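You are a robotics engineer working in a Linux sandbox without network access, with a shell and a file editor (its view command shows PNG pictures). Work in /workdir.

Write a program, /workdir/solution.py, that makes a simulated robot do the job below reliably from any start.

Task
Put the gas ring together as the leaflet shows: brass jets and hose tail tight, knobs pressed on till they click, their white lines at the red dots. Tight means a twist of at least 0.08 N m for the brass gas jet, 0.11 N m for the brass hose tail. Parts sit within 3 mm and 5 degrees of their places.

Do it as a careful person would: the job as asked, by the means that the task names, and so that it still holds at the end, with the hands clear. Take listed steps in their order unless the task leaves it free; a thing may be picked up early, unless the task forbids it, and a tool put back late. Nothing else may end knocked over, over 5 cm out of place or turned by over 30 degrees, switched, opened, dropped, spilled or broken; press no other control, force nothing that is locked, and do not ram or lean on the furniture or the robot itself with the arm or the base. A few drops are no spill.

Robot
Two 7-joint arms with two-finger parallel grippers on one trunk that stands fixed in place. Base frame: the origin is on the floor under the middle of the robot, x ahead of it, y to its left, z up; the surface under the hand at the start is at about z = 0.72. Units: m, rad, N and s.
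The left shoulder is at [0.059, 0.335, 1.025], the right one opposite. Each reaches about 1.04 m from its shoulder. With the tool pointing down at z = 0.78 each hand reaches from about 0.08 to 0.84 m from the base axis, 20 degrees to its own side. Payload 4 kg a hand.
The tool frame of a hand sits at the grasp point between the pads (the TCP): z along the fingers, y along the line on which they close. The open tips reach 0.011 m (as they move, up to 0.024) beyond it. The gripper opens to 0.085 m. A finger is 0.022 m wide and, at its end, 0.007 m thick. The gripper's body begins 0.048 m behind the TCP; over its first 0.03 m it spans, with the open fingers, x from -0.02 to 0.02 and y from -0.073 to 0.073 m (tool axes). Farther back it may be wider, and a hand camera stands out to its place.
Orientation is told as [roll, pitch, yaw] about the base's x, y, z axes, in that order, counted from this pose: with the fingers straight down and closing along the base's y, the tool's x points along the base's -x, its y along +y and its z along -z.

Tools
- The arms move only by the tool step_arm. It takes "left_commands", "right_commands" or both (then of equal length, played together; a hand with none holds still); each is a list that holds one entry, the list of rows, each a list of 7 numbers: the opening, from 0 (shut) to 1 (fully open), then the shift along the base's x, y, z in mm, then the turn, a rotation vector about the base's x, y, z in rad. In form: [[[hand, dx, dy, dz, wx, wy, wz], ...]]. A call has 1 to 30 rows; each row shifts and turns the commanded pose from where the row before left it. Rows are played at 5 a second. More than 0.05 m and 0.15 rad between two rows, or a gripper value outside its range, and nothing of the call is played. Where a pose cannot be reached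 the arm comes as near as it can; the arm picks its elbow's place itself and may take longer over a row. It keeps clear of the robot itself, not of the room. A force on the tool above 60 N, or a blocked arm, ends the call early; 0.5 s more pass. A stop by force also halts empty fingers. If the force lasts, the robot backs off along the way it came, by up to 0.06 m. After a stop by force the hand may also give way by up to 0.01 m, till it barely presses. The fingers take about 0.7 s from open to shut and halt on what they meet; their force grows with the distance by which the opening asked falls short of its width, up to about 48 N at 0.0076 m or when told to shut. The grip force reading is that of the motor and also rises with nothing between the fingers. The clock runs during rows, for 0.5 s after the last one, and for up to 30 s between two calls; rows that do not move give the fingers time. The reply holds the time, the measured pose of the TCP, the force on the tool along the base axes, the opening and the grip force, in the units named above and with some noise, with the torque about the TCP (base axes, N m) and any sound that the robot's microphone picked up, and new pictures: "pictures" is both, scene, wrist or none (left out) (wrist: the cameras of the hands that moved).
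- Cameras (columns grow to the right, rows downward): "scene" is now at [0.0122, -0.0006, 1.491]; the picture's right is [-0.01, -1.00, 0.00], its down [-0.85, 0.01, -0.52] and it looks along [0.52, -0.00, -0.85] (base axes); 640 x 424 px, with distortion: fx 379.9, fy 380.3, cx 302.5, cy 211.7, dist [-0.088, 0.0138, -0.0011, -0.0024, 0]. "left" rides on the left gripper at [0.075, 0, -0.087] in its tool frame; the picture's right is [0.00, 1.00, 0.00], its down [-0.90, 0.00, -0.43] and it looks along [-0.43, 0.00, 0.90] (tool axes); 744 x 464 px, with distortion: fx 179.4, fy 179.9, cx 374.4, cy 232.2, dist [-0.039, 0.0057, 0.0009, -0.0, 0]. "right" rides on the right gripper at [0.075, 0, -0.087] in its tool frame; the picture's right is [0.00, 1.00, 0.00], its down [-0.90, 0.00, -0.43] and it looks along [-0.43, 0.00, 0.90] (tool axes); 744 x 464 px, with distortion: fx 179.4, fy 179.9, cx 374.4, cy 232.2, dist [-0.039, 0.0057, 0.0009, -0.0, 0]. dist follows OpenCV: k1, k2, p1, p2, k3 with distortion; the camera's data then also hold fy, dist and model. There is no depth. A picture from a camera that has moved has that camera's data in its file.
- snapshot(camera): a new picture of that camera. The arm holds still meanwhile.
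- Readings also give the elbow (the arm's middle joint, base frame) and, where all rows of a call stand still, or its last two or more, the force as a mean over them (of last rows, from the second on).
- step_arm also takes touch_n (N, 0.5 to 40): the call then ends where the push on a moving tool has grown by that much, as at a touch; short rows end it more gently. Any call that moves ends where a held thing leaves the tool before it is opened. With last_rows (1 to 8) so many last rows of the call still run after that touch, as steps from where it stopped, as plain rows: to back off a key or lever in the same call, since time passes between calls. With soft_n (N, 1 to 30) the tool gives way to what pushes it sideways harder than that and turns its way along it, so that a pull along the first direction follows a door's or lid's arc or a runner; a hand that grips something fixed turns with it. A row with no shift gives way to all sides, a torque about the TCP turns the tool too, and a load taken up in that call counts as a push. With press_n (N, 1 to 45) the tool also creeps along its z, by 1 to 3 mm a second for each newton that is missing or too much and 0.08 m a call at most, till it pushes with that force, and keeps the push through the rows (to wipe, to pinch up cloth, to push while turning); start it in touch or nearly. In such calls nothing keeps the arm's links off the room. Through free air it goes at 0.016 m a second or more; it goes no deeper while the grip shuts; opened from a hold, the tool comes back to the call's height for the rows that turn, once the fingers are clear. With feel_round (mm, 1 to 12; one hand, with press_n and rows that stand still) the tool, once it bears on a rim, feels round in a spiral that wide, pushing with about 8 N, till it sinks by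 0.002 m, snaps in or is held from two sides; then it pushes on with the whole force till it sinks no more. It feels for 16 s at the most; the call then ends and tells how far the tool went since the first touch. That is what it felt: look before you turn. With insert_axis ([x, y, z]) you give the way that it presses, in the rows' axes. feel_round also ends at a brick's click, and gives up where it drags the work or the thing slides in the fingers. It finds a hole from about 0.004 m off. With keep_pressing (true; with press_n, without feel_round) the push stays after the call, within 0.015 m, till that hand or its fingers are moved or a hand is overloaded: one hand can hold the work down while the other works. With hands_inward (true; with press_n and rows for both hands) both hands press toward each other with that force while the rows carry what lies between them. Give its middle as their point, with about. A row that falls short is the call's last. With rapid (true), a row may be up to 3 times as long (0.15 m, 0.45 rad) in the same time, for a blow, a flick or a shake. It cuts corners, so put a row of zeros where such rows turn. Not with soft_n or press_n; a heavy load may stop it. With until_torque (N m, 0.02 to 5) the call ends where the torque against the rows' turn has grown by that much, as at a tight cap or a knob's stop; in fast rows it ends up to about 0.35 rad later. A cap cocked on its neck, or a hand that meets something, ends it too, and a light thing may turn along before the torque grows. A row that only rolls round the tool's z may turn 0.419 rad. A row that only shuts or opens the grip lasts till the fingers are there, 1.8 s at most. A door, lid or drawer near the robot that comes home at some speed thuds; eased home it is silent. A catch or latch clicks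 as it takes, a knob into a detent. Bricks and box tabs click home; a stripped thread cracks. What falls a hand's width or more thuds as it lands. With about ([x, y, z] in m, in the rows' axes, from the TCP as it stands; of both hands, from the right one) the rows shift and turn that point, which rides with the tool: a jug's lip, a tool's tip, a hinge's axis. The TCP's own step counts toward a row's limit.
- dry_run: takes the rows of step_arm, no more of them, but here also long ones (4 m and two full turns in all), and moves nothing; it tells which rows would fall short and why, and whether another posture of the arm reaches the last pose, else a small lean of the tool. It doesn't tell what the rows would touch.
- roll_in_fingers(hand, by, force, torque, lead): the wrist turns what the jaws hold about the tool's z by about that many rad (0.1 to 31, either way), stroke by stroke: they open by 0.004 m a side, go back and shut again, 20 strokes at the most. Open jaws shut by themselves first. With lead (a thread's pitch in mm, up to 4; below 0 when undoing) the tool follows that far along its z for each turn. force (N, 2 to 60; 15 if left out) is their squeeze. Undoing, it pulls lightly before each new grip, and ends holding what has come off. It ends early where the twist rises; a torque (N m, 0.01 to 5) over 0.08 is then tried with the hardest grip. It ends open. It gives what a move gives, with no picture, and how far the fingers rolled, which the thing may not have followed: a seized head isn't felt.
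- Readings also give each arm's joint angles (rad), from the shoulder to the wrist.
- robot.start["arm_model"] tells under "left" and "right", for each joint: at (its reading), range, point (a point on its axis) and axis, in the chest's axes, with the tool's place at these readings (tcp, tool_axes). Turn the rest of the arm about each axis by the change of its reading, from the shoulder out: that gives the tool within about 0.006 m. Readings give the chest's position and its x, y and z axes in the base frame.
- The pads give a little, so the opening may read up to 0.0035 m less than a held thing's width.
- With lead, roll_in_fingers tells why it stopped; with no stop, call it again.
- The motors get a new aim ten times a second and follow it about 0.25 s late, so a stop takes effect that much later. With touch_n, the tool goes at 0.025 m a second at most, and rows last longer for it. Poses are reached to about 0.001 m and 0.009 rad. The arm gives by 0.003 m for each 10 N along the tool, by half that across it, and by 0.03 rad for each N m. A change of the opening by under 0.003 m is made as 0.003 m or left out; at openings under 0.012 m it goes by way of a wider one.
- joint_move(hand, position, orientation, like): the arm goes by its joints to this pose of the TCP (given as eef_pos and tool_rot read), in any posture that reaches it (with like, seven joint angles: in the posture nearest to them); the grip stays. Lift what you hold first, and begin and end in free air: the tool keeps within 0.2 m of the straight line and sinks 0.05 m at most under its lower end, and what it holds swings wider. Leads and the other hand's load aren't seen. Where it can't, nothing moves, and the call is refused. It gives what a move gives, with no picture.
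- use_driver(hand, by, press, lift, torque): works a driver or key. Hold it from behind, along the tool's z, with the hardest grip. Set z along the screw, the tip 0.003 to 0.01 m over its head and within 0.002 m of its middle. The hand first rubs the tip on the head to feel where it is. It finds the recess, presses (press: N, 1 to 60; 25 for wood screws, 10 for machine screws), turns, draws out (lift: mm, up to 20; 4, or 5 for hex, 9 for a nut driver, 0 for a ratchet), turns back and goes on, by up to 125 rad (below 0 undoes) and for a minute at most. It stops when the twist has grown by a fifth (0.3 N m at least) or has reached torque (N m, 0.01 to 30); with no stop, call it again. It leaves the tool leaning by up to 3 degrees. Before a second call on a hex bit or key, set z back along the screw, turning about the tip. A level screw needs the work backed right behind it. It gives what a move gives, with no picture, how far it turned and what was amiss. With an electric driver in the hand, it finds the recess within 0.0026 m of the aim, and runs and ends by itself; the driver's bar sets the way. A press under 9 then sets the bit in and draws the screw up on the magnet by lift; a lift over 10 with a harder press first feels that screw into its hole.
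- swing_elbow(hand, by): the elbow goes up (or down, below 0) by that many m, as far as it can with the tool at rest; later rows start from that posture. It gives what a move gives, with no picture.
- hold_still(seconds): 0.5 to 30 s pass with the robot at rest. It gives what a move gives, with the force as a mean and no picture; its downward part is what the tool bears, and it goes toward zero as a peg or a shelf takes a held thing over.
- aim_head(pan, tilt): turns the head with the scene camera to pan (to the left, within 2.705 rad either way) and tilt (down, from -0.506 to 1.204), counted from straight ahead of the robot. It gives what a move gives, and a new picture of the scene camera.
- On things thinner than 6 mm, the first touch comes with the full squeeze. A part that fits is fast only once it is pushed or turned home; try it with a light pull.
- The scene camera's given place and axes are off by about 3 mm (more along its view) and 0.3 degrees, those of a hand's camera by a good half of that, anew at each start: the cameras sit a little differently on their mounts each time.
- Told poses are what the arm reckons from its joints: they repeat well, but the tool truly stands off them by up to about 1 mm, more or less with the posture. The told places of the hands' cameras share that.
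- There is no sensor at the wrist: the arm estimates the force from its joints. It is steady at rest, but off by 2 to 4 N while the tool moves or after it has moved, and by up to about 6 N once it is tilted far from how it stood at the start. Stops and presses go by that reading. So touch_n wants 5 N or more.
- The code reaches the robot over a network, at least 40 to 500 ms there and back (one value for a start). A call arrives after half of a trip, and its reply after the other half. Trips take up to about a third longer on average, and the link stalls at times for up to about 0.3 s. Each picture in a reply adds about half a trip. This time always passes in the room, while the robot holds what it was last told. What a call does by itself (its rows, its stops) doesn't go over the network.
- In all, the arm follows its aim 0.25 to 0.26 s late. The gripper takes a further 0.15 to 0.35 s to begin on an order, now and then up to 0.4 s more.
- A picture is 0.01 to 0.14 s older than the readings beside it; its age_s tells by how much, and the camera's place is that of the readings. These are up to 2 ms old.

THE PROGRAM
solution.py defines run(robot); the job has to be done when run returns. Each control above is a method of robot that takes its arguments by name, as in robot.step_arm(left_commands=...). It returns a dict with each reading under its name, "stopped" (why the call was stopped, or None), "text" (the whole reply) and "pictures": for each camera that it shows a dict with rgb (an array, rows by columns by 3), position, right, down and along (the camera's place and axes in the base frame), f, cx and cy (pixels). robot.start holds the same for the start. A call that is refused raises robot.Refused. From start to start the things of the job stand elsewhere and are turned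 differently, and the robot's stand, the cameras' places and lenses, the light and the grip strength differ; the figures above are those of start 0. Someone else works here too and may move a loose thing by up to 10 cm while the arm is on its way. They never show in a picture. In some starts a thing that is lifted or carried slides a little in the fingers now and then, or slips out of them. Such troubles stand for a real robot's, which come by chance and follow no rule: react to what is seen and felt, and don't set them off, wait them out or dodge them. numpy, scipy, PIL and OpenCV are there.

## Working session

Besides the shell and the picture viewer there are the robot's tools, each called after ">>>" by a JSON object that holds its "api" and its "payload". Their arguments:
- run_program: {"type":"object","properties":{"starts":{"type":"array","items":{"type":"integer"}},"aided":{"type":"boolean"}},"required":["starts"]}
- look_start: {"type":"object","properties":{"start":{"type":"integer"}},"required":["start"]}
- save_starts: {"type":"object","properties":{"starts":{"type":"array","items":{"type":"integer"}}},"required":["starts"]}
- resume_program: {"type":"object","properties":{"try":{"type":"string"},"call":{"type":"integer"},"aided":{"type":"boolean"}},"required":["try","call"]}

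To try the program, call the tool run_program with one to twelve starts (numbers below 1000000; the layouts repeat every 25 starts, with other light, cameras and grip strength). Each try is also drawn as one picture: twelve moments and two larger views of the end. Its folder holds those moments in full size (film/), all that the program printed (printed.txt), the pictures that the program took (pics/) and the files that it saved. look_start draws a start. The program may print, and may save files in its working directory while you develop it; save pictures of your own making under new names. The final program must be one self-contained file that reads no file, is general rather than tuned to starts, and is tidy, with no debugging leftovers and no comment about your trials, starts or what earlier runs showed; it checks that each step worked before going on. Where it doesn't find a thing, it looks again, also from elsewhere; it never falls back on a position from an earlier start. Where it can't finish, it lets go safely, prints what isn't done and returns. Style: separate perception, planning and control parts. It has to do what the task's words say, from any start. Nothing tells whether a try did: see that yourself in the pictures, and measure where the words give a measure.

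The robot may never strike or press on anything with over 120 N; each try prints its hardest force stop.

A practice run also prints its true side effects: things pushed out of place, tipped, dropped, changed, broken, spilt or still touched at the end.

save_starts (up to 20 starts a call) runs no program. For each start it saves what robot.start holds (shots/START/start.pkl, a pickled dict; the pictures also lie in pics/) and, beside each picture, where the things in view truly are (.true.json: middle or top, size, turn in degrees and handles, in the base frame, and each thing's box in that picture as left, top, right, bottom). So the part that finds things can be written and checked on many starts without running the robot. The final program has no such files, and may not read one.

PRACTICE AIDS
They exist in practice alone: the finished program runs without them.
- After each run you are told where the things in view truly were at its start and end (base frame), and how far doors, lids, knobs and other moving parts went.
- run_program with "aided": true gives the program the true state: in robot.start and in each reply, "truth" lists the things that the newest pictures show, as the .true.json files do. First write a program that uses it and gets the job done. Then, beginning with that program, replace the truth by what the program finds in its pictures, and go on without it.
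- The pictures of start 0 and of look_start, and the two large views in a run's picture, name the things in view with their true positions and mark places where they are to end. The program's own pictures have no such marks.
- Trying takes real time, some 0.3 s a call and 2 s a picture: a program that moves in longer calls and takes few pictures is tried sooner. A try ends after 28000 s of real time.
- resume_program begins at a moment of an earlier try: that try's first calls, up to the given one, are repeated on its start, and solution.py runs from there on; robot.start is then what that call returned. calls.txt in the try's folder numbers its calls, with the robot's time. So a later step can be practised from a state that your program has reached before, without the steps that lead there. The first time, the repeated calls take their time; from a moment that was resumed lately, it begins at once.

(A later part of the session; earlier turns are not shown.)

>>> {"api": "run_program", "payload": {"starts": [172,174,177,180], "aided": true}}

```text
start 172: the program ran to its end; ended at 3034 s after 1127 calls; force stops 0; side effects: none; picture: runs/022_start172/film.png
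truly, at the start (base frame, m): burner drip ring middle [0.522, 0.453, 0.737], turned -161.0 degrees; burner throat middle [0.852, 0.224, 0.739], turned 169.0 degrees; large flame crown middle [0.675, -0.197, 0.736], turned -90.0 degrees; large burner cap middle [0.548, 0.277, 0.737], turned -177.0 degrees; round pan support middle [0.773, 0.481, 0.76], turned -136.0 degrees; burner drip ring middle [0.55, -0.374, 0.737], turned -128.0 degrees; burner throat middle [0.817, -0.193, 0.744], turned 175.0 degrees; small flame crown middle [0.675, 0.283, 0.736], turned -90.0 degrees; small burner cap middle [0.589, -0.201, 0.737], turned -171.0 degrees; round pan support middle [0.723, -0.319, 0.763], turned -90.0 degrees; brass gas jet middle [0.543, 0.138, 0.739], turned 97.0 degrees; gas ring knob middle [0.526, 0.213, 0.74], turned -4.0 degrees; brass gas jet middle [0.56, -0.048, 0.739], turned 39.0 degrees; gas ring knob middle [0.555, -0.126, 0.74], turned 93.0 degrees; brass hose tail middle [0.506, 0.055, 0.734], turned 138.0 degrees; table gas ring middle [0.693, 0.043, 0.761], turned -90.0 degrees
truly, at the end (base frame, m): burner drip ring middle [0.522, 0.453, 0.737], turned -161.0 degrees; burner throat middle [0.716, 0.14, 0.795], turned 118.0 degrees; large flame crown middle [0.675, -0.197, 0.736], turned -90.0 degrees; large burner cap middle [0.548, 0.277, 0.737], turned -176.0 degrees; round pan support middle [0.774, 0.481, 0.76], turned -135.0 degrees; burner drip ring middle [0.55, -0.374, 0.737], turned -128.0 degrees; burner throat middle [0.717, -0.053, 0.795], turned -140.0 degrees; small flame crown middle [0.675, 0.283, 0.736], turned -90.0 degrees; small burner cap middle [0.589, -0.201, 0.737], turned -171.0 degrees; round pan support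 middle [0.723, -0.319, 0.763], turned -90.0 degrees; brass gas jet middle [0.717, 0.14, 0.798], turned 134.0 degrees; gas ring knob middle [0.618, 0.092, 0.785], turned -91.0 degrees; gas ring knob middle [0.618, -0.005, 0.785], turned -91.0 degrees; brass hose tail middle [0.653, 0.043, 0.781], turned -138.0 degrees
truly, parts that move: fridge door turns from 0 (shut) to 120 (open) degrees: 0 at the start, 0 to 0 on the way, 0 at the end
[67 238] dots False [[None], [array([-1.2,  0.7])]]
[69 242] measure_stove None
[77 263] SWEEP
[105 362] dots False [[array([-1.8, -1. ])], [array([-2. ,  0.9]), array([-1.9, -0.8])]]
[122 408] SWEEP
[143 465] dots False [[array([-2.2, -2.5])], []]
[162 518] SWEEP
[183 576] dots False [[array([-2.2, -2.4])], []]
[206 641] SWEEP
[228 701] dots False [[array([-2. , -2.4])], []]
[247 753] SWEEP
[268 811] dots False [[array([-1.9, -2.6])], []]
[291 874] SWEEP
[312 931] dots False [[array([-2.2, -2.4])], []]
[327 972] SWEEP
[349 1032] dots False [[array([-2.5, -2.6])], []]
[369 1088] SWEEP
[390 1146] dots False [[array([-2.5, -2.7])], []]
[413 1210] SWEEP
[435 1271] dots False [[array([-2.8, -2.7])], []]
[450 1314] SWEEP
[471 1372] dots False [[array([-2.1, -2.4])], []]
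[498 1449] SWEEP
[519 1506] dots False [[array([-1.7, -2.1])], []]
[538 1558] SWEEP
[560 1620] dots False [[array([-1.8, -2.3])], []]
[583 1683] SWEEP
[604 1742] dots False [[array([-1.6, -2.2])], []]
[623 1795] SWEEP
[644 1852] dots False [[array([-2.3, -2.7])], []]
[665 1901] GAVE UP Unfinished("the hose tail can't be placed: no arm can take it as it lies")
[898 2458] SWEEP
The gas ring is put together.
[1127 3034] end; cpu 589 rss 701

start 174: the program ran to its end; ended at 2996 s after 1224 calls; force stops 0; side effects: parrilla grate left on the floor; parrilla knob left on the floor; parrilla grate right on the floor; picture: runs/022_start174/film.png
truly, at the start (base frame, m): burner drip ring middle [0.551, 0.367, 0.737], turned -105.0 degrees; burner throat middle [0.845, 0.156, 0.739], turned -148.0 degrees; large flame crown middle [0.675, -0.297, 0.736], turned -90.0 degrees; large burner cap middle [0.551, 0.236, 0.737], turned 26.0 degrees; round pan support middle [0.752, 0.321, 0.763], turned 135.0 degrees; burner drip ring middle [0.568, -0.432, 0.737], turned -90.0 degrees; burner throat middle [0.76, -0.292, 0.749], turned -90.0 degrees; small flame crown middle [0.675, 0.183, 0.736], turned -90.0 degrees; small burner cap middle [0.522, -0.285, 0.737], turned 87.0 degrees; round pan support middle [0.723, -0.419, 0.763], turned -90.0 degrees; brass gas jet middle [0.534, -0.012, 0.739], turned 69.0 degrees; gas ring knob middle [0.501, 0.107, 0.737], turned -159.0 degrees; brass gas jet middle [0.529, -0.163, 0.739], turned -125.0 degrees; gas ring knob middle [0.531, -0.217, 0.74], turned -152.0 degrees; brass hose tail middle [0.563, -0.075, 0.739], turned -178.0 degrees; table gas ring middle [0.693, -0.057, 0.761], turned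 -90.0 degrees
truly, at the end (base frame, m): 
[292 671] SWEEP
[325 756] SWEEP
[358 844] SWEEP
[424 1014] SWEEP
[456 1095] SWEEP
[488 1179] SWEEP
[536 1303] SWEEP
[568 1385] SWEEP
[600 1468] SWEEP
[645 1587] SWEEP
[677 1668] SWEEP
[709 1751] SWEEP
[764 1894] SWEEP
[792 1967] SWEEP
[824 2047] SWEEP
[870 2161] dots False [[], [None, None]]
[872 2164] measure_stove None
[875 2170] measure_stove None
[877 2174] dots False [[], [None]]
[879 2178] measure_stove None
[882 2183] measure_stove None
[888 2198] dots False [[], [None, None]]
[892 2206] SWEEP
[912 2250] SWEEP
[932 2300] SWEEP
[952 2348] GAVE UP Unfinished("the left knob can't be found")
The gas ring is put together.
[1224 2996] end; cpu 581 rss 661

start 177: the program ran to its end; ended at 4876 s after 1744 calls; force stops 0; side effects: parrilla knob right on the floor; picture: runs/022_start177/film.png
truly, at the start (base frame, m): burner drip ring middle [0.568, 0.418, 0.737], turned -90.0 degrees; burner throat middle [0.791, 0.281, 0.749], turned 66.0 degrees; large flame crown middle [0.675, -0.197, 0.736], turned -90.0 degrees; large burner cap middle [0.576, 0.289, 0.737], turned -3.0 degrees; round pan support middle [0.748, 0.427, 0.763], turned 64.0 degrees; burner drip ring middle [0.552, -0.37, 0.737], turned -93.0 degrees; burner throat middle [0.79, -0.193, 0.749], turned 0.0 degrees; small flame crown middle [0.675, 0.283, 0.736], turned -90.0 degrees; small burner cap middle [0.581, -0.228, 0.737], turned -36.0 degrees; round pan support middle [0.723, -0.319, 0.763], turned -90.0 degrees; brass gas jet middle [0.516, 0.089, 0.739], turned 104.0 degrees; gas ring knob middle [0.52, 0.19, 0.74], turned -25.0 degrees; brass gas jet middle [0.539, -0.112, 0.739], turned -84.0 degrees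; gas ring knob middle [0.53, -0.159, 0.74], turned -109.0 degrees; brass hose tail middle [0.543, 0.043, 0.748], turned -90.0 degrees; table gas ring middle [0.693, 0.043, 0.761], turned -90.0 degrees
truly, at the end (base frame, m): burner drip ring middle [0.568, 0.418, 0.737], turned -90.0 degrees; burner throat middle [0.717, 0.139, 0.795], turned 81.0 degrees; large flame crown middle [0.675, -0.197, 0.736], turned -90.0 degrees; large burner cap middle [0.576, 0.289, 0.737], turned -3.0 degrees; round pan support middle [0.748, 0.427, 0.763], turned 64.0 degrees; burner drip ring middle [0.552, -0.37, 0.737], turned -93.0 degrees; burner throat middle [0.717, -0.055, 0.795], turned -18.0 degrees; small flame crown middle [0.675, 0.283, 0.736], turned -90.0 degrees; small burner cap middle [0.581, -0.228, 0.737], turned -36.0 degrees; round pan support middle [0.723, -0.319, 0.763], turned -90.0 degrees; brass gas jet middle [0.717, 0.14, 0.798], turned 177.0 degrees; gas ring knob middle [0.618, 0.092, 0.785], turned -91.0 degrees; gas ring knob middle [0.409, 0.008, 0.016], turned 17.0 degrees; brass hose tail middle [0.773, 0.043, 0.798], turned -39.0 degrees
[381 924] SWEEP
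[410 1008] SWEEP
[443 1104] SWEEP
[496 1263] SWEEP
[529 1360] SWEEP
[563 1461] SWEEP
[616 1623] SWEEP
[650 1720] SWEEP
[683 1814] SWEEP
[737 1972] SWEEP
[771 2071] SWEEP
[804 2166] SWEEP
[857 2329] SWEEP
[890 2424] SWEEP
[923 2518] SWEEP
[975 2671] SWEEP
[1003 2749] SWEEP
[1037 2846] SWEEP
[1090 3009] SWEEP
[1143 3168] SWEEP
[1176 3261] SWEEP
[1209 3352] SWEEP
[1261 3508] SWEEP
[1313 3656] SWEEP
[1346 3752] SWEEP
[1379 3846] SWEEP
[1433 4006] SWEEP
[1466 4100] SWEEP
[1501 4202] SWEEP
[1554 4360] SWEEP
[1606 4506] SWEEP
[1640 4605] SWEEP
[1677 4719] GAVE UP Unfinished("the right knob can't be placed: no arm can take it as it lies")
The gas ring is put together.
[1744 4876] end; cpu 899 rss 625

start 180: the program ran to its end; ended at 982 s after 395 calls; force stops 0; side effects: none; picture: runs/022_start180/film.png
truly, at the start (base frame, m): burner drip ring middle [0.524, 0.46, 0.737], turned -105.0 degrees; burner throat middle [0.838, 0.282, 0.739], turned -179.0 degrees; large flame crown middle [0.675, -0.197, 0.736], turned -90.0 degrees; large burner cap middle [0.521, 0.29, 0.737], turned 94.0 degrees; round pan support middle [0.765, 0.419, 0.763], turned 125.0 degrees; burner drip ring middle [0.523, -0.349, 0.737], turned -119.0 degrees; burner throat middle [0.832, -0.19, 0.739], turned -138.0 degrees; small flame crown middle [0.604, 0.305, 0.736], turned 101.0 degrees; small burner cap middle [0.501, -0.225, 0.734], turned 161.0 degrees; round pan support middle [0.723, -0.319, 0.763], turned -90.0 degrees; brass gas jet middle [0.535, 0.08, 0.739], turned -146.0 degrees; gas ring knob middle [0.511, 0.155, 0.74], turned -78.0 degrees; brass gas jet middle [0.566, 0.002, 0.739], turned 94.0 degrees; gas ring knob middle [0.517, -0.032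, 0.74], turned -143.0 degrees; brass hose tail middle [0.543, 0.043, 0.748], turned -90.0 degrees; table gas ring middle [0.693, 0.043, 0.761], turned -90.0 degrees
truly, at the end (base frame, m): burner drip ring middle [0.524, 0.46, 0.737], turned -105.0 degrees; burner throat middle [0.717, 0.141, 0.795], turned 91.0 degrees; large flame crown middle [0.675, -0.197, 0.736], turned -90.0 degrees; large burner cap middle [0.521, 0.29, 0.737], turned 94.0 degrees; round pan support middle [0.765, 0.419, 0.763], turned 125.0 degrees; burner drip ring middle [0.523, -0.349, 0.737], turned -119.0 degrees; burner throat middle [0.717, -0.055, 0.795], turned -125.0 degrees; small flame crown middle [0.604, 0.305, 0.736], turned 101.0 degrees; small burner cap middle [0.5, -0.225, 0.733], turned 161.0 degrees; round pan support middle [0.696, -0.306, 0.763], turned -91.0 degrees; brass gas jet middle [0.717, 0.14, 0.798], turned 155.0 degrees; gas ring knob middle [0.618, 0.092, 0.785], turned -90.0 degrees; gas ring knob middle [0.618, -0.005, 0.785], turned -88.0 degrees; brass hose tail middle [0.773, 0.043, 0.798], turned 180.0 degrees
The gas ring is put together.
[395 982] end; cpu 152 rss 546
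```

```bash
cd /workdir && ls runs | tail -8 && cat dev/hl.sh dev/show.sh && source dev/hl.sh && hl 022_start172 0 130 220
```

```text
021_start166
021_start167
021_start169
021_start171
022_start172
022_start174
022_start177
022_start180
hl () 
{ 
    grep -v '^\[[0-9]* [0-9]*\]     ' runs/$1/log.txt | awk -F'[][ ]' -v a=$2 -v b=$3 '$2>=a && $2<=b' | grep -v 'dots True\|EXC in carry\|EXC in travel Hindered(.dropped' | sed -E 's/ +/ /g; s/array//g' | cut -c1-${4:-170}
}
#!/bin/sh
# show.sh run from to [width]
awk -F'[][ ]' -v a=$2 -v b=$3 '$2>=a && $2<=b' /workdir/runs/$1/log.txt | sed -E "s/'(left|right)_commands'/\1/; s/step_arm //; s/ +/ /g" | cut -c1-${4:-200}
[8 27] calibrate (([ 1.2, -0.2, 0.3, 0.4, 0.2, 0.2]), ([677.5, 72.2, 772.5]), np.float64(23.52))
[16 53] calibrate (([ 1.6, -0.3, 0.2, 0.7, -0.4, -0.3]), ([678. , 71.1, 772.4]), np.float64(23.65))
[16 53] SWEEP
[35 100] take_stock
[35 100] find_parts 15 of 15
[35 100] pan support [ 724.4 -318.8 763.4] tilt 0 yaw 45 score 0.60 TRUE err [1.4 0.2 0.4] tilt 0 
[35 100] pan support [773.6 481.3 759.6] tilt 5 yaw 1 score 0.53 TRUE err [ 0.6 0.3 -0.4] tilt 5 y
[35 100] drip ring [522.5 452.8 737.9] tilt 0 yaw 2 score 0.60 TRUE err [ 0.5 -0.2 0.9] tilt 0 yaw
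[35 100] drip ring [ 551.2 -374.9 727.9] tilt 180 yaw -90 score 0.35 TRUE err [ 1.2 -0.9 -9.1] til
[35 100] large flame crown [ 676.6 -197.4 734.1] tilt 1 yaw 1 score 0.63 TRUE err [ 1.6 -0.4 -1.9]
[35 100] large burner cap [548.6 276.9 737.9] tilt 0 yaw -1 score 0.61 TRUE err [ 0.6 -0.1 0.9] ti
[35 100] burner throat [852.4 224.1 739.4] tilt 0 yaw -0 score 0.62 TRUE err [0.4 0.1 0.4] tilt 0 y
[35 100] burner throat [ 818.1 -192.9 742.7] tilt 23 yaw -0 score 0.58 TRUE err [ 1.1 0.1 -1.3] t
[35 100] small flame crown [676.1 283. 735.7] tilt 1 yaw 0 score 0.49 TRUE err [ 1.1 0. -0.3] ti
[35 100] small burner cap [ 590.4 -201.1 737.9] tilt 0 yaw 5 score 0.59 TRUE err [ 1.4 -0.1 0.9] 
[35 100] hose tail [507. 54.2 733.9] tilt 78 yaw 6 score 0.48 TRUE err [ 1. -0.8 -0.1] tilt 78 y
[35 100] knob [ 556.2 -126.6 738.5] tilt 0 yaw -86 score 0.68 TRUE err [ 1.2 -0.6 -1.5] tilt 0 yaw
[35 100] knob [527.5 212.5 738.6] tilt 3 yaw 177 score 0.53 TRUE err [ 1.5 -0.5 -1.4] tilt 0 yaw -4
[35 100] gas jet [560.8 -48. 739.4] tilt 0 yaw 4 score 0.74 TRUE err [0.8 0. 0.4] tilt 0 yaw 39.0
[35 100] gas jet [475.1 488.5 728.4] tilt 93 yaw -30 score 0.50 TRUE err [-67.9 350.5 -10.6] tilt 0
[39 139] inspect False [32, 33, 34, 35] drip ring [ 551.2 -374.9 727.9] tilt 180 yaw -90 score 0.28 TRUE err [ 1.2 -0.9 -9.1] tilt 0 yaw -128.0 z [0.73, 0.745]
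[39 139] SWEEP
[59 187] find_parts 15 of 15
[59 187] pan support [773.6 481.5 758.9] tilt 5 yaw -0 score 0.58 TRUE err [ 0.6 0.5 -1.1] tilt 5 
[59 187] pan support [ 724.1 -318.7 763.4] tilt 0 yaw 45 score 0.52 TRUE err [1.1 0.3 0.4] tilt 0 
[59 187] drip ring [522.4 452.9 737.9] tilt 0 yaw 0 score 0.60 TRUE err [ 0.4 -0.1 0.9] tilt 0 yaw
[59 187] drip ring [ 550.8 -374.7 727.9] tilt 180 yaw -90 score 0.36 TRUE err [ 0.8 -0.7 -9.1] til
[59 187] large flame crown [ 676.4 -197.3 734.2] tilt 0 yaw 0 score 0.59 TRUE err [ 1.4 -0.3 -1.8]
[59 187] large burner cap [548.6 277. 737.9] tilt 0 yaw -0 score 0.66 TRUE err [ 0.6 -0. 0.9] ti
[59 187] burner throat [852.1 223.9 739.4] tilt 0 yaw -1 score 0.65 TRUE err [ 0.1 -0.1 0.4] tilt 
[59 187] burner throat [ 817.8 -192.6 742.3] tilt 23 yaw -1 score 0.58 TRUE err [ 0.8 0.4 -1.7] t
[59 187] small flame crown [676.1 282.9 735.9] tilt 2 yaw 2 score 0.51 TRUE err [ 1.1 -0.1 -0.1] ti
[59 187] small burner cap [ 589.7 -201.5 737.9] tilt 0 yaw -2 score 0.62 TRUE err [ 0.7 -0.5 0.9]
[59 187] hose tail [506.9 53.9 733. ] tilt 77 yaw 11 score 0.47 TRUE err [ 0.9 -1.1 -1. ] tilt 78 
[59 187] knob [527.1 212.5 739.7] tilt 3 yaw 177 score 0.56 TRUE err [ 1.1 -0.5 -0.3] tilt 0 yaw -4
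[59 187] knob [ 555.6 -126. 740.4] tilt 0 yaw -87 score 0.54 TRUE err [0.6 0. 0.4] tilt 0 yaw 93
[59 187] gas jet [560.4 -48.5 739.4] tilt 0 yaw 11 score 0.67 TRUE err [ 0.4 -0.5 0.4] tilt 0 yaw 
[59 187] gas jet [789.9 69. 750.6] tilt 103 yaw -22 score 0.34 TRUE err [246.9 -69. 11.6] tilt 
[63 226] inspect False [54, 55, 56, 57] drip ring [ 550.8 -374.7 727.9] tilt 180 yaw -90 score 0.25 TRUE err [ 0.8 -0.7 -9.1] tilt 0 yaw -128.0 z [0.73, 0.745]
[67 238] dots False [[None], [([-1.2, 0.7])]]
[69 242] measure_stove None
[73 252] measure_stove (([ 0.2, -0. , 0. ]), np.float64(-0.09))
[73 252] STOVE now [693.5 43.2 772.4] 0.018670909924908795
[73 252] inspect True [58, 59, 60, 61] hose tail [506.1 53.8 731.8] tilt 76 yaw 39 score 0.40 TRUE err [ 0.1 -1.2 -2.2] tilt 78 yaw 138.0 z [0.716, 0.753]
[77 263] inspect False [67, 68, 69, 70] gas jet [795.2 -3.6 750.6] tilt 103 yaw -46 score 0.15 TRUE err [235.2 44.4 11.6] tilt 0 yaw 39.0 z [0.73, 0.748]
[77 263] SWEEP
[97 310] find_parts 15 of 15
[97 310] pan support [ 724. -319.6 760.7] tilt 0 yaw 45 score 0.61 TRUE err [ 1. -0.6 -2.3] tilt
[97 310] pan support [773.8 481.7 758.6] tilt 5 yaw 1 score 0.59 TRUE err [ 0.8 0.7 -1.4] tilt 5 y
[97 310] drip ring [522.3 452.9 737.9] tilt 0 yaw 2 score 0.60 TRUE err [ 0.3 -0.1 0.9] tilt 0 yaw
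[97 310] drip ring [ 548.8 -377.9 727.9] tilt 0 yaw -0 score 0.35 TRUE err [-1.2 -3.9 -9.1] tilt 0
[97 310] large flame crown [ 675.9 -198.1 736.4] tilt 0 yaw -1 score 0.55 TRUE err [ 0.9 -1.1 0.4
[97 310] large burner cap [548.4 277. 737.9] tilt 0 yaw 0 score 0.65 TRUE err [0.4 0. 0.9] tilt 0
[97 310] burner throat [851.9 224. 739.4] tilt 0 yaw -0 score 0.65 TRUE err [-0.1 0. 0.4] tilt 
[97 310] burner throat [ 817.7 -192.8 741.9] tilt 22 yaw -1 score 0.58 TRUE err [ 0.7 0.2 -2.1] t
[97 310] small flame crown [675.6 283.1 736.4] tilt 0 yaw -1 score 0.58 TRUE err [0.6 0.1 0.4] tilt
[97 310] small burner cap [ 589.6 -201.7 737.9] tilt 0 yaw 0 score 0.62 TRUE err [ 0.6 -0.7 0.9] 
[97 310] hose tail [506.6 54.2 733.3] tilt 77 yaw -6 score 0.49 TRUE err [ 0.6 -0.8 -0.7] tilt 78 
[97 310] knob [526.7 212.7 740.4] tilt 0 yaw 176 score 0.65 TRUE err [ 0.7 -0.3 0.4] tilt 0 yaw -4
[97 310] knob [ 555.2 -125.8 737.9] tilt 4 yaw -87 score 0.60 TRUE err [ 0.2 0.2 -2.1] tilt 0 yaw
[97 310] gas jet [543.4 138. 739.4] tilt 0 yaw 4 score 0.70 TRUE err [ 0.4 -0. 0.4] tilt 0 yaw 9
[97 310] gas jet [560.2 -48.7 739.4] tilt 0 yaw -2 score 0.66 TRUE err [ 0.2 -0.7 0.4] tilt 0 yaw 
[101 350] inspect False [89, 90, 91, 92] drip ring [ 548.8 -377.9 727.9] tilt 0 yaw -0 score 0.29 TRUE err [-1.2 -3.9 -9.1] tilt 0 yaw -128.0 z [0.73, 0.745]
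[101 350] ===== hose tail
[105 362] dots False [[([-1.8, -1. ])], [([-2. , 0.9]), ([-1.9, -0.8])]]
[107 366] measure_stove (([-0.1, -0.7, 0. ]), np.float64(-0.02))
[107 366] inspect True [93, 94, 95, 96] hose tail [506.6 53.8 732.5] tilt 77 yaw -5 score 0.47 TRUE err [ 0.6 -1.2 -1.5] tilt 78 yaw 138.0 z [0.716, 0.753]
[107 366] plan hose tail None
[110 373] SEARCH hose tail [506.6 53.8 732.5]
[114 382] find_parts 2 of 3
[114 382] hose tail [507. 54.6 733.9] tilt 76 yaw 5 score 0.47 TRUE err [ 1. -0.4 -0.1] tilt 78 y
[114 382] hose tail [571.3 -44.7 764.3] tilt 119 yaw 28 score 0.36 TRUE err [ 65.3 -99.7 30.3] tilt
[118 397] inspect True [103, 104, 105, 106] hose tail [506.6 54.6 733.5] tilt 77 yaw 6 score 0.42 TRUE err [ 0.6 -0.4 -0.5] tilt 78 yaw 138.0 z [0.716, 0.753]
[122 408] inspect False [107, 108, 109, 110] hose tail [571.3 -44.7 764.3] tilt 119 yaw 28 score 0.30 TRUE err [ 65.3 -99.7 30.3] tilt 78 yaw 138.0 z [0.716, 0.753]
[122 408] SWEEP
```

```bash
cd /workdir && ls runs/022_start172 runs/022_start172/pics | head -30; cat dev/src/a_model.py
```

```text
runs/022_start172:
calls.txt
film
film.png
log.pkl
log.txt
pics
printed.txt
solution.py

runs/022_start172/pics:
000_left.json
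000_left.png
000_right.json
000_right.png
000_scene.json
000_scene.png
004_right.json
004_right.png
005_right.json
005_right.png
007_right.json
007_right.png
008_right.json
008_right.png
010_right.json
010_right.png
011_right.json
011_right.png
016_left.json
"""Puts the two-burner table gas ring together in the order of its leaflet.

Model       shapes of the parts, the stove and the gripper; the bench as a height map
Perception  camera calibration, finding the stove and the parts, fitting their outlines
Planning    arm kinematics, grasps, regrasps, viewpoints and free paths
Control     moving, gripping, lowering, pressing and screwing with one arm
Job         the steps of the leaflet, each one checked before the next

Units are m, rad and N unless a name or a comment says mm.
"""
import contextlib
import functools
import itertools
from dataclasses import dataclass, field, replace

import cv2
import numpy as np
from scipy import ndimage
from scipy.optimize import least_squares
from scipy.spatial.transform import Rotation

# ======================================================================================
# Model
# ======================================================================================

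MM = 0.001
X, Y, Z = np.eye(3)
SIDES = {"left": 1, "right": -1}
TOOL_DOWN = np.diag([-1.0, 1.0, -1.0])


def unit(v):
    return v / np.maximum(np.linalg.norm(v, axis=-1, keepdims=True), 1e-12)


def turn(vector):
    """Rotation matrix of a rotation vector."""
    return cv2.Rodrigues(np.asarray(vector, float))[0]


def turn_of(matrix):
    """Rotation vector of a rotation matrix."""
    return Rotation.from_matrix(matrix).as_rotvec()


def angle_between(a, b):
    return np.arctan2(np.linalg.norm(np.cross(a, b)), a @ b)


def swing(a, b):
    """Rotation vector of the shortest turn from direction a to direction b."""
    axis = np.cross(a, b)
    if np.linalg.norm(axis) < 1e-9:
        axis = np.cross(a, X if abs(a[0]) < 0.9 else Y)
    return unit(axis) * angle_between(a, b)


def heading(angle):
    return np.array([np.cos(angle), np.sin(angle), 0.0])


def headings(count):
    return np.array([heading(2 * np.pi * k / count) for k in range(count)])


COMPASS = headings(8)


def wrap(angle, period=2 * np.pi):
    return (angle + period / 2) % period - period / 2


def box_points(low, high, step):
    """Points on the faces of a box."""
    axes = [np.linspace(a, b, int(np.ceil((b - a) / step)) + 1) for a, b in zip(low, high)]
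    grid = np.stack(np.meshgrid(*axes), -1).reshape(-1, 3)
    return grid[(np.isclose(grid, low) | np.isclose(grid, high)).any(1)]


@dataclass(frozen=True, eq=False)
class Pose:
    """A place p and axes R (as columns)."""
    p: np.ndarray
    R: np.ndarray

    def __matmul__(self, other):
        return Pose(self.p + self.R @ other.p, self.R @ other.R)

    @property
    def z(self):
        return self.R[:, 2]

    @property
    def yaw(self):
        return np.arctan2(self.R[1, 0] - self.R[0, 1], self.R[0, 0] + self.R[1, 1])

    @property
    def tilt(self):
        return angle_between(self.z, Z)

    def inverse(self):
        return Pose(-self.R.T @ self.p, self.R.T)

    def world(self, points):
        return points @ self.R.T + self.p

    def local(self, points):
        return (points - self.p) @ self.R

    def shifted(self, shift):
        return Pose(self.p + shift, self.R)

    def turned(self, vector, about):
        R = turn(vector)
        return Pose(about + R @ (self.p - about), R @ self.R)


def upright(p, yaw=0.0):
    return Pose(np.asarray(p, float), turn(Z * yaw))


class Shape:
    """A solid made of a turned section and of boxes, all given in mm.

    The section lists (radius, height) corners counter-clockwise; a box is a pair of opposite
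    corners. The shape keeps a cloud of surface points and samples of all its edges, each with
    its direction and the normals of the two faces that meet there. `repeat` is the turn about
    the axis after which it looks the same again (None: any turn).
    """
    CELL = 0.25 * MM
    GRAIN = 1.3 * MM

    def __init__(self, name, material, section=(), boxes=(), repeat=None):
        self.name, self.material, self.repeat = name, material, repeat
        self.section = np.reshape(section, (-1, 2)) * MM
        self.boxes = np.sort(np.reshape(boxes, (-1, 2, 3)), 1) * MM
        self.radius, turned_height = self.section.max(0, initial=0)
        self.height = self.boxes[..., 2].max(initial=turned_height)
        self.middle = Z * self.height / 2
        self.size = np.hypot(np.abs(self.boxes[..., :2]).max(initial=self.radius), self.height / 2)
        self._solid = np.zeros((int(turned_height / self.CELL) + 4, int(self.radius / self.CELL) + 3), np.uint8)
        self._edges, self._cloud = [], []
        if len(self.section):
            self._add_section()
        for low, high in self.boxes:
            self._add_box(low, high)
        self.cloud = np.concatenate(self._cloud)
        _, first = np.unique(np.round(self.cloud / (self.size / 10)), axis=0, return_index=True)
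        self.sparse, self.bulk = self.cloud[first], self.cloud.mean(0)
        self.edge, self.along, self.normal_a, self.normal_b = map(np.concatenate, zip(*self._edges))
        self.sharp = (self.normal_a * self.normal_b).sum(1) < np.cos(np.radians(35))

    def _add_section(self):
        cv2.fillPoly(self._solid, [np.round(self.section / self.CELL + (0, 1)).astype(np.int32)], 1)
        step = np.clip(self.radius / 7, 1.6 * MM, 6 * MM)
        following = np.roll(self.section, -1, 0)
        ways = unit(following - self.section)
        normals = ways[:, ::-1] * (1, -1)
        facets, half_facet = np.radians(np.arange(0, 360, 6)), np.radians(3)

        def spun(rz, angles):
            return np.stack([rz[0] * np.cos(angles), rz[0] * np.sin(angles), np.full(len(angles), rz[1])], 1)

        def circle(radius, spacing):
            return np.linspace(0, 2 * np.pi, max(8, int(2 * np.pi * radius / spacing)), endpoint=False)

        for k, (a, b) in enumerate(zip(self.section, following)):
            length = np.linalg.norm(b - a)
            if a[0] > MM:
                angles = circle(a[0], step)
                self._edges.append((spun(a, angles), spun((1, 0), angles + np.pi / 2),
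                                    spun(normals[k - 1], angles), spun(normals[k], angles)))
            if normals[k][0] > 0.3 and a[0] > MM:
                count = max(1, round(length / step))
                for share in (np.arange(count) + 0.5) / count:
                    self._edges.append((spun(a + share * (b - a), facets), spun(ways[k], facets),
                                        spun(normals[k], facets - half_facet), spun(normals[k], facets + half_facet)))
            for point in np.linspace(a, b, int(length / self.GRAIN) + 2):
                self._cloud.append(spun(point, circle(point[0], self.GRAIN)))

    def _add_box(self, low, high):
        self._cloud.append(box_points(low, high, self.GRAIN))
        for i, side_a, side_b in itertools.product(range(3), (-1, 1), (-1, 1)):
            way, a, b = np.eye(3)[i], side_a * np.eye(3)[i - 1], side_b * np.eye(3)[i - 2]
            count = max(1, round((high - low)[i] / (self.size / 13)))
            shares = ((np.arange(count) + 0.5) / count - 0.5)[:, None]
            points = (low + high) / 2 + (high - low) * (shares * way + (a + b) / 2)
            self._edges.append([np.broadcast_to(v, points.shape) for v in (points, way, a, b)])

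    def turned_over(self, pose):
        """The pose upside down, with the widest part of the section where it was."""
        waist = self.section[self.section[:, 0] > 0.85 * self.radius, 1].mean()
        return pose @ Pose(2 * waist * Z, turn(np.pi * X))

    def contains(self, points):
        x, y, z = np.moveaxis(points, -1, 0)
        row = np.clip(z / self.CELL + 1.5, 0, self._solid.shape[0] - 1).astype(int)
        column = np.minimum(np.sqrt(x * x + y * y) / self.CELL + 0.5, self._solid.shape[1] - 1).astype(int)
        inside = self._solid[row, column] > 0
        for low, high in self.boxes:
            inside |= (x > low[0]) & (x < high[0]) & (y > low[1]) & (y < high[1]) & (z > low[2]) & (z < high[2])
        return inside


def four_times(boxes):
    """The boxes and their copies a quarter, a half and three quarters of a turn round z."""
    return [np.array(box) @ turn(Z * k * np.pi / 2).T for k in range(4) for box in boxes]


# The parts, each with z up as it is fitted and its foot at z = 0. The knob's line points along +x.
JET = Shape("gas jet", "brass", [(3.2, 0), (9.5, 0), (9.5, 13.5), (1.1, 18), (0, 18), (0, 8), (3.2, 8)])
TAIL = Shape("hose tail", "brass", [(4.2, 0), (11, 0), (11, 12.5), (5.2, 16.5), (5.2, 32), (3.8, 36), (0, 36),
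                                    (0, 8), (4.2, 8)])
KNOB = Shape("knob", "dark", [(3.5, 0), (16.5, 0), (14.8, 18.8), (0, 20), (0, 9), (3.5, 9)], repeat=2 * np.pi)
DISH = Shape("drip ring", "steel", [(18.6, 0), (39, 0), (50.2, 12.5), (50.2, 15), (46, 15), (37.6, 3.5), (18.6, 3.5)])
THROAT = Shape("burner throat", "dark", [(11.5, 0), (16.5, 0), (16.5, 30), (22.8, 30), (22.8, 33), (15.5, 33),
                                         (15.5, 38), (11.5, 38)])
LARGE_CROWN = Shape("large flame crown", "brass", [(16, 0), (30, 0), (30, 12), (16, 12)])
SMALL_CROWN = Shape("small flame crown", "brass", [(16, 0), (23.5, 0), (23.5, 12), (16, 12)])
LARGE_CAP = Shape("large burner cap", "dark", [(0, 0), (15.5, 0), (15.5, 6), (29, 6), (29, 12.5), (0, 15)])
SMALL_CAP = Shape("small burner cap", "dark", [(0, 0), (15.5, 0), (15.5, 6), (22.5, 6), (22.5, 12.5), (0, 15)])
SUPPORT = Shape("pan support", "dark", [(65.8, 0), (72, 0), (72, 9.5), (65.8, 9.5)],
                four_times([[(66, -3, 9.5), (72, 3, 56)], [(34, -3, 56), (72, 3, 66)]]), repeat=np.pi / 2)
FLAME_SLOTS = 24

# The stove's frame lies in the middle of its top plate, x away from the knobs, y to the left.
STOVE_CASE = Shape("stove", "white", boxes=[[(-102, -180, -42), (102, 180, 0)]])
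BURNER_POST = Shape("post", "steel", [(0, 0), (18, 0), (18, 4), (11, 4), (11, 14), (3, 14), (3, 21), (0, 21)])
BURNER_RIM = Shape("rim", "white", [(58, 0), (64.5, 0), (64.5, 5.5), (58, 5.5)])
SPINDLE = Shape("spindle", "steel", [(0, 0), (10.5, 0), (10.5, 3), (3.5, 3), (3.5, 12), (0, 12)])
INLET = Shape("inlet", "brass", [(0, 0), (8.5, 0), (8.5, 5), (4, 5), (4, 12), (0, 12)])
BURNER_AT = {side: np.array([24, 97 * sign, 0]) * MM for side, sign in SIDES.items()}
SPINDLE_AT = {side: np.array([-75, 48.5 * sign, 0]) * MM for side, sign in SIDES.items()}
INLET_AT = np.array([80, 0, 0]) * MM
RED_DOTS = np.array([at + 26 * MM * Y for at in SPINDLE_AT.values()])
STOVE_HEIGHT = 42 * MM


@dataclass(frozen=True, eq=False)
class Seat:
    """Where a part belongs: its foot's place and its spin on the stove. A threaded part sits `proud`
    of that till it is screwed down with at least `twist` (N m); one that `clicks` is pressed home."""
    name: str
    shape: Shape
    at: np.ndarray
    spin: float = 0.0
    proud: float = 0.0
    twist: float = 0.0
    clicks: bool = False

    def pose(self, stove, lift=0.0):
        return stove @ upright(self.at + Z * lift, self.spin)


def on_both(shapes, places, height, **details):
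    return [Seat(f"{side} {shape.name}", shape, places[side] + Z * height * MM, **details)
            for side, shape in zip(SIDES, shapes)]


# The leaflet's steps in their order.
SEATS = [Seat("hose tail", TAIL, INLET_AT + Z * 5 * MM, proud=3 * MM, twist=0.11),
         *on_both((JET, JET), BURNER_AT, 14, proud=3 * MM, twist=0.08),
         *on_both((KNOB, KNOB), SPINDLE_AT, 4, spin=np.pi / 2, clicks=True),
         *on_both((DISH, DISH), BURNER_AT, 0),
         *on_both((THROAT, THROAT), BURNER_AT, 4),
         *on_both((LARGE_CROWN, SMALL_CROWN), BURNER_AT, 37),
         *on_both((LARGE_CAP, SMALL_CAP), BURNER_AT, 43),
         *on_both((SUPPORT, SUPPORT), BURNER_AT, 0, spin=np.pi / 4)]

# The board under the stove, the table under the board, and the leaflet that leans behind.
BOARD = Shape("board", "wood", boxes=[[(-145, -440, -10), (145, 440, 0)]])
BOARD_AT = np.array([-38 * MM, 0, -STOVE_HEIGHT])
BOARD_HEIGHT = 10 * MM
TABLE_HALF_WIDTH = 0.6
TABLE_DEPTHS = (-0.185, 0.27)
LEAFLET = Shape("leaflet", "white", boxes=[[(0, -210, 0), (2, 210, 297)]])
LEAFLET_LEAN = np.radians(26.5)
ROUGH_TABLE_Z = 0.72


@dataclass(eq=False)
class Body:
    """A shape where it was last seen, how well its outline met the views, and those views."""
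    shape: Shape
    pose: Pose
    score: float = 1.0
    views: list = field(default_factory=list)

    @property
    def middle(self):
        return self.pose.world(self.shape.middle)


def stove_bodies(stove):
    pieces = [(STOVE_CASE, np.zeros(3)), (INLET, INLET_AT)]
    for side in SIDES:
        pieces += [(BURNER_POST, BURNER_AT[side]), (BURNER_RIM, BURNER_AT[side]), (SPINDLE, SPINDLE_AT[side])]
    return [Body(shape, stove @ upright(at)) for shape, at in pieces]


def tip_reach(width):
    """How far the fingertips stand beyond the TCP at this opening: they swing on their links."""
    return 0.011 + np.sqrt(0.0575 ** 2 - (0.037 - (0.085 - width) / 2) ** 2) - 0.044


def hand_pieces(width):
    """The fingers and the palm as prisms: (half width along x, corners in the tool's y and z)."""
    gap, tip = width / 2, tip_reach(width)
    knuckle = 0.062 + 0.26 * gap
    finger = [(0.011, [(gap, tip), (gap + 0.007, tip), (gap + 0.013, tip - 0.006), (gap + 0.013, tip - 0.04),
                       (gap, tip - 0.04)]),
              (0.02, [(gap, tip - 0.038), (gap + 0.013, tip - 0.036), (0.022, -0.085), (0.004, -0.085)]),
              (0.014, [(gap + 0.01, tip - 0.034), (gap + 0.03, tip - 0.038), (knuckle, -0.062), (knuckle, -0.1),
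                       (0.02, -0.1)])]
    pieces = [(half, np.array(corners) * (sign, 1)) for half, corners in finger for sign in (1, -1)]
    return pieces + [(0.02, np.array([(-0.02, -0.048), (0.02, -0.048), (0.04, -0.075), (-0.04, -0.075)]))]


def prism_points(half, corners, step):
    """Points on the sides of a prism along x."""
    rim = np.concatenate([np.linspace(a, b, int(np.linalg.norm(b - a) / step) + 2)[:-1]
                          for a, b in zip(corners, np.roll(corners, -1, 0))])
    return np.concatenate([np.insert(rim, 0, x, 1) for x in np.linspace(-half, half, int(2 * half / step) + 2)])


@functools.cache
def hand_points(millimetres):
    """Points on the fingers, and on the rest of the hand with its camera, at this opening."""
    pieces = hand_pieces(millimetres * MM)
    rest = [prism_points(*piece, 0.012) for piece in pieces[2:]]
    rest.append(box_points((0.04, -0.025, -0.12), (0.1, 0.025, -0.075), 0.013))
    for radius, z in ((0.04, -0.078), (0.04, -0.095), (0.046, -0.11), (0.046, -0.13), (0.046, -0.15), (0.046, -0.18)):
        rest.append(radius * headings(18) + z * Z)
    return np.concatenate([prism_points(*piece, 0.0045) for piece in pieces[:2]]), np.concatenate(rest)


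class Terrain:
    """A height map of everything solid on the bench."""
    CELL = 1.5 * MM
    LOW, HIGH = np.array([0.2, -0.9]), np.array([1.2, 0.9])

    def __init__(self, floor, bodies=()):
        """`floor` is a level, or another terrain to build on."""
        size = np.ceil((self.HIGH - self.LOW) / self.CELL).astype(int)
        self.top = floor.top.copy() if isinstance(floor, Terrain) else np.full(size, floor, np.float32)
        self._grown = {0: self.top}
        for body in bodies:
            points = body.pose.world(body.shape.cloud)
            np.maximum.at(self.top, self._cells(points), points[:, 2].astype(np.float32))

    def _cells(self, points):
        return tuple(np.clip((points[..., k] - self.LOW[k]) / self.CELL, 0, self.top.shape[k] - 1).astype(int)
                     for k in (0, 1))

    def height(self, points, margin=0.0):
        """The highest solid within `margin` of each point's place in plan; with a margin below 0 the lowest."""
        reach = int(round(margin / self.CELL))
        if reach not in self._grown:
            grow = cv2.dilate if reach > 0 else cv2.erode
            self._grown[reach] = grow(self.top, np.ones((2 * abs(reach) + 1,) * 2, np.uint8))
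        return self._grown[reach][self._cells(points)]

    def gap(self, points, margin=0.0):
        """The least height of a set of points (the last but one axis) over the terrain."""
        return (points[..., 2] - self.height(points, margin)).min(-1)

    def shows(self, points, eye):
        """Which points have a free line to the eye."""
        steps = np.geomspace(0.006, 0.12, 16)[:, None]
        return self.gap(points[..., None, :] + steps * unit(eye - points)[..., None, :]) > -2 * MM

    def rest(self, shape, pose):
        """The pose moved up or down till the shape stands on the terrain; it slips past what it only grazes."""
        return pose.shifted(-Z * self.gap(pose.world(shape.sparse), -self.CELL))


class Bench:
    """What is known of the work place: the stove, the board, the leaflet, the loose parts and the fitted seats."""

    def __init__(self, stove):
        self.stove = stove
        self.board = stove @ upright(BOARD_AT)
        self.leaflet = None
        self.loose, self.fitted = [], []
        self._ground = (None, None)

    @property
    def table_z(self):
        return self.board.p[2] - BOARD_HEIGHT

    @property
    def wall_y(self):
        """The wall stands at the table's left end."""
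        return self.board.p[1] + TABLE_HALF_WIDTH

    @property
    def extent(self):
        """Two opposite corners of the stretch of table on which parts may lie."""
        return self.board.p + [(TABLE_DEPTHS[0], -TABLE_HALF_WIDTH, 0), (TABLE_DEPTHS[1], TABLE_HALF_WIDTH, 0)]

    @property
    def parts(self):
        return self.loose + [Body(seat.shape, seat.pose(self.stove)) for seat in self.fitted]

    @property
    def exposed(self):
        """The seats whose parts lie unfastened and uncovered: on each burner the uppermost, and the pan support."""
        laid = [seat for seat in SEATS if seat in self.fitted and not (seat.twist or seat.clicks)]
        return list({(seat.at[1], seat.shape is SUPPORT): seat for seat in laid}.values())

    def lies_on_exposed(self, body):
        return any(np.linalg.norm((body.middle - seat.pose(self.stove).p)[:2]) < seat.shape.radius + body.shape.radius
                   for seat in self.exposed)

    def bears(self, point):
        low, high = self.extent
        return ((low < point) & (point < high))[:2].all()

    def ground(self):
        """The height map of the bench without the parts."""
        layout = (self.stove, self.board, self.leaflet)
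        if self._ground[0] != layout:
            bodies = stove_bodies(self.stove) + [Body(BOARD, self.board)]
            bodies += [Body(LEAFLET, self.leaflet)] if self.leaflet else []
            self._ground = (layout, Terrain(self.table_z, bodies))
        return self._ground[1]

    def terrain(self, without=None):
        """The height map of the bench with all parts but one."""
        return Terrain(self.ground(), [body for body in self.parts if body is not without])

    def move_stove(self, stove):
        """Takes the stove's new pose; what stands on it goes along."""
        for body in self.loose:
            if STOVE_CASE.contains(self.stove.local(body.middle) * (1, 1, 0) - MM * Z):
                body.pose, body.views = stove @ self.stove.inverse() @ body.pose, []
        self.stove = stove
```

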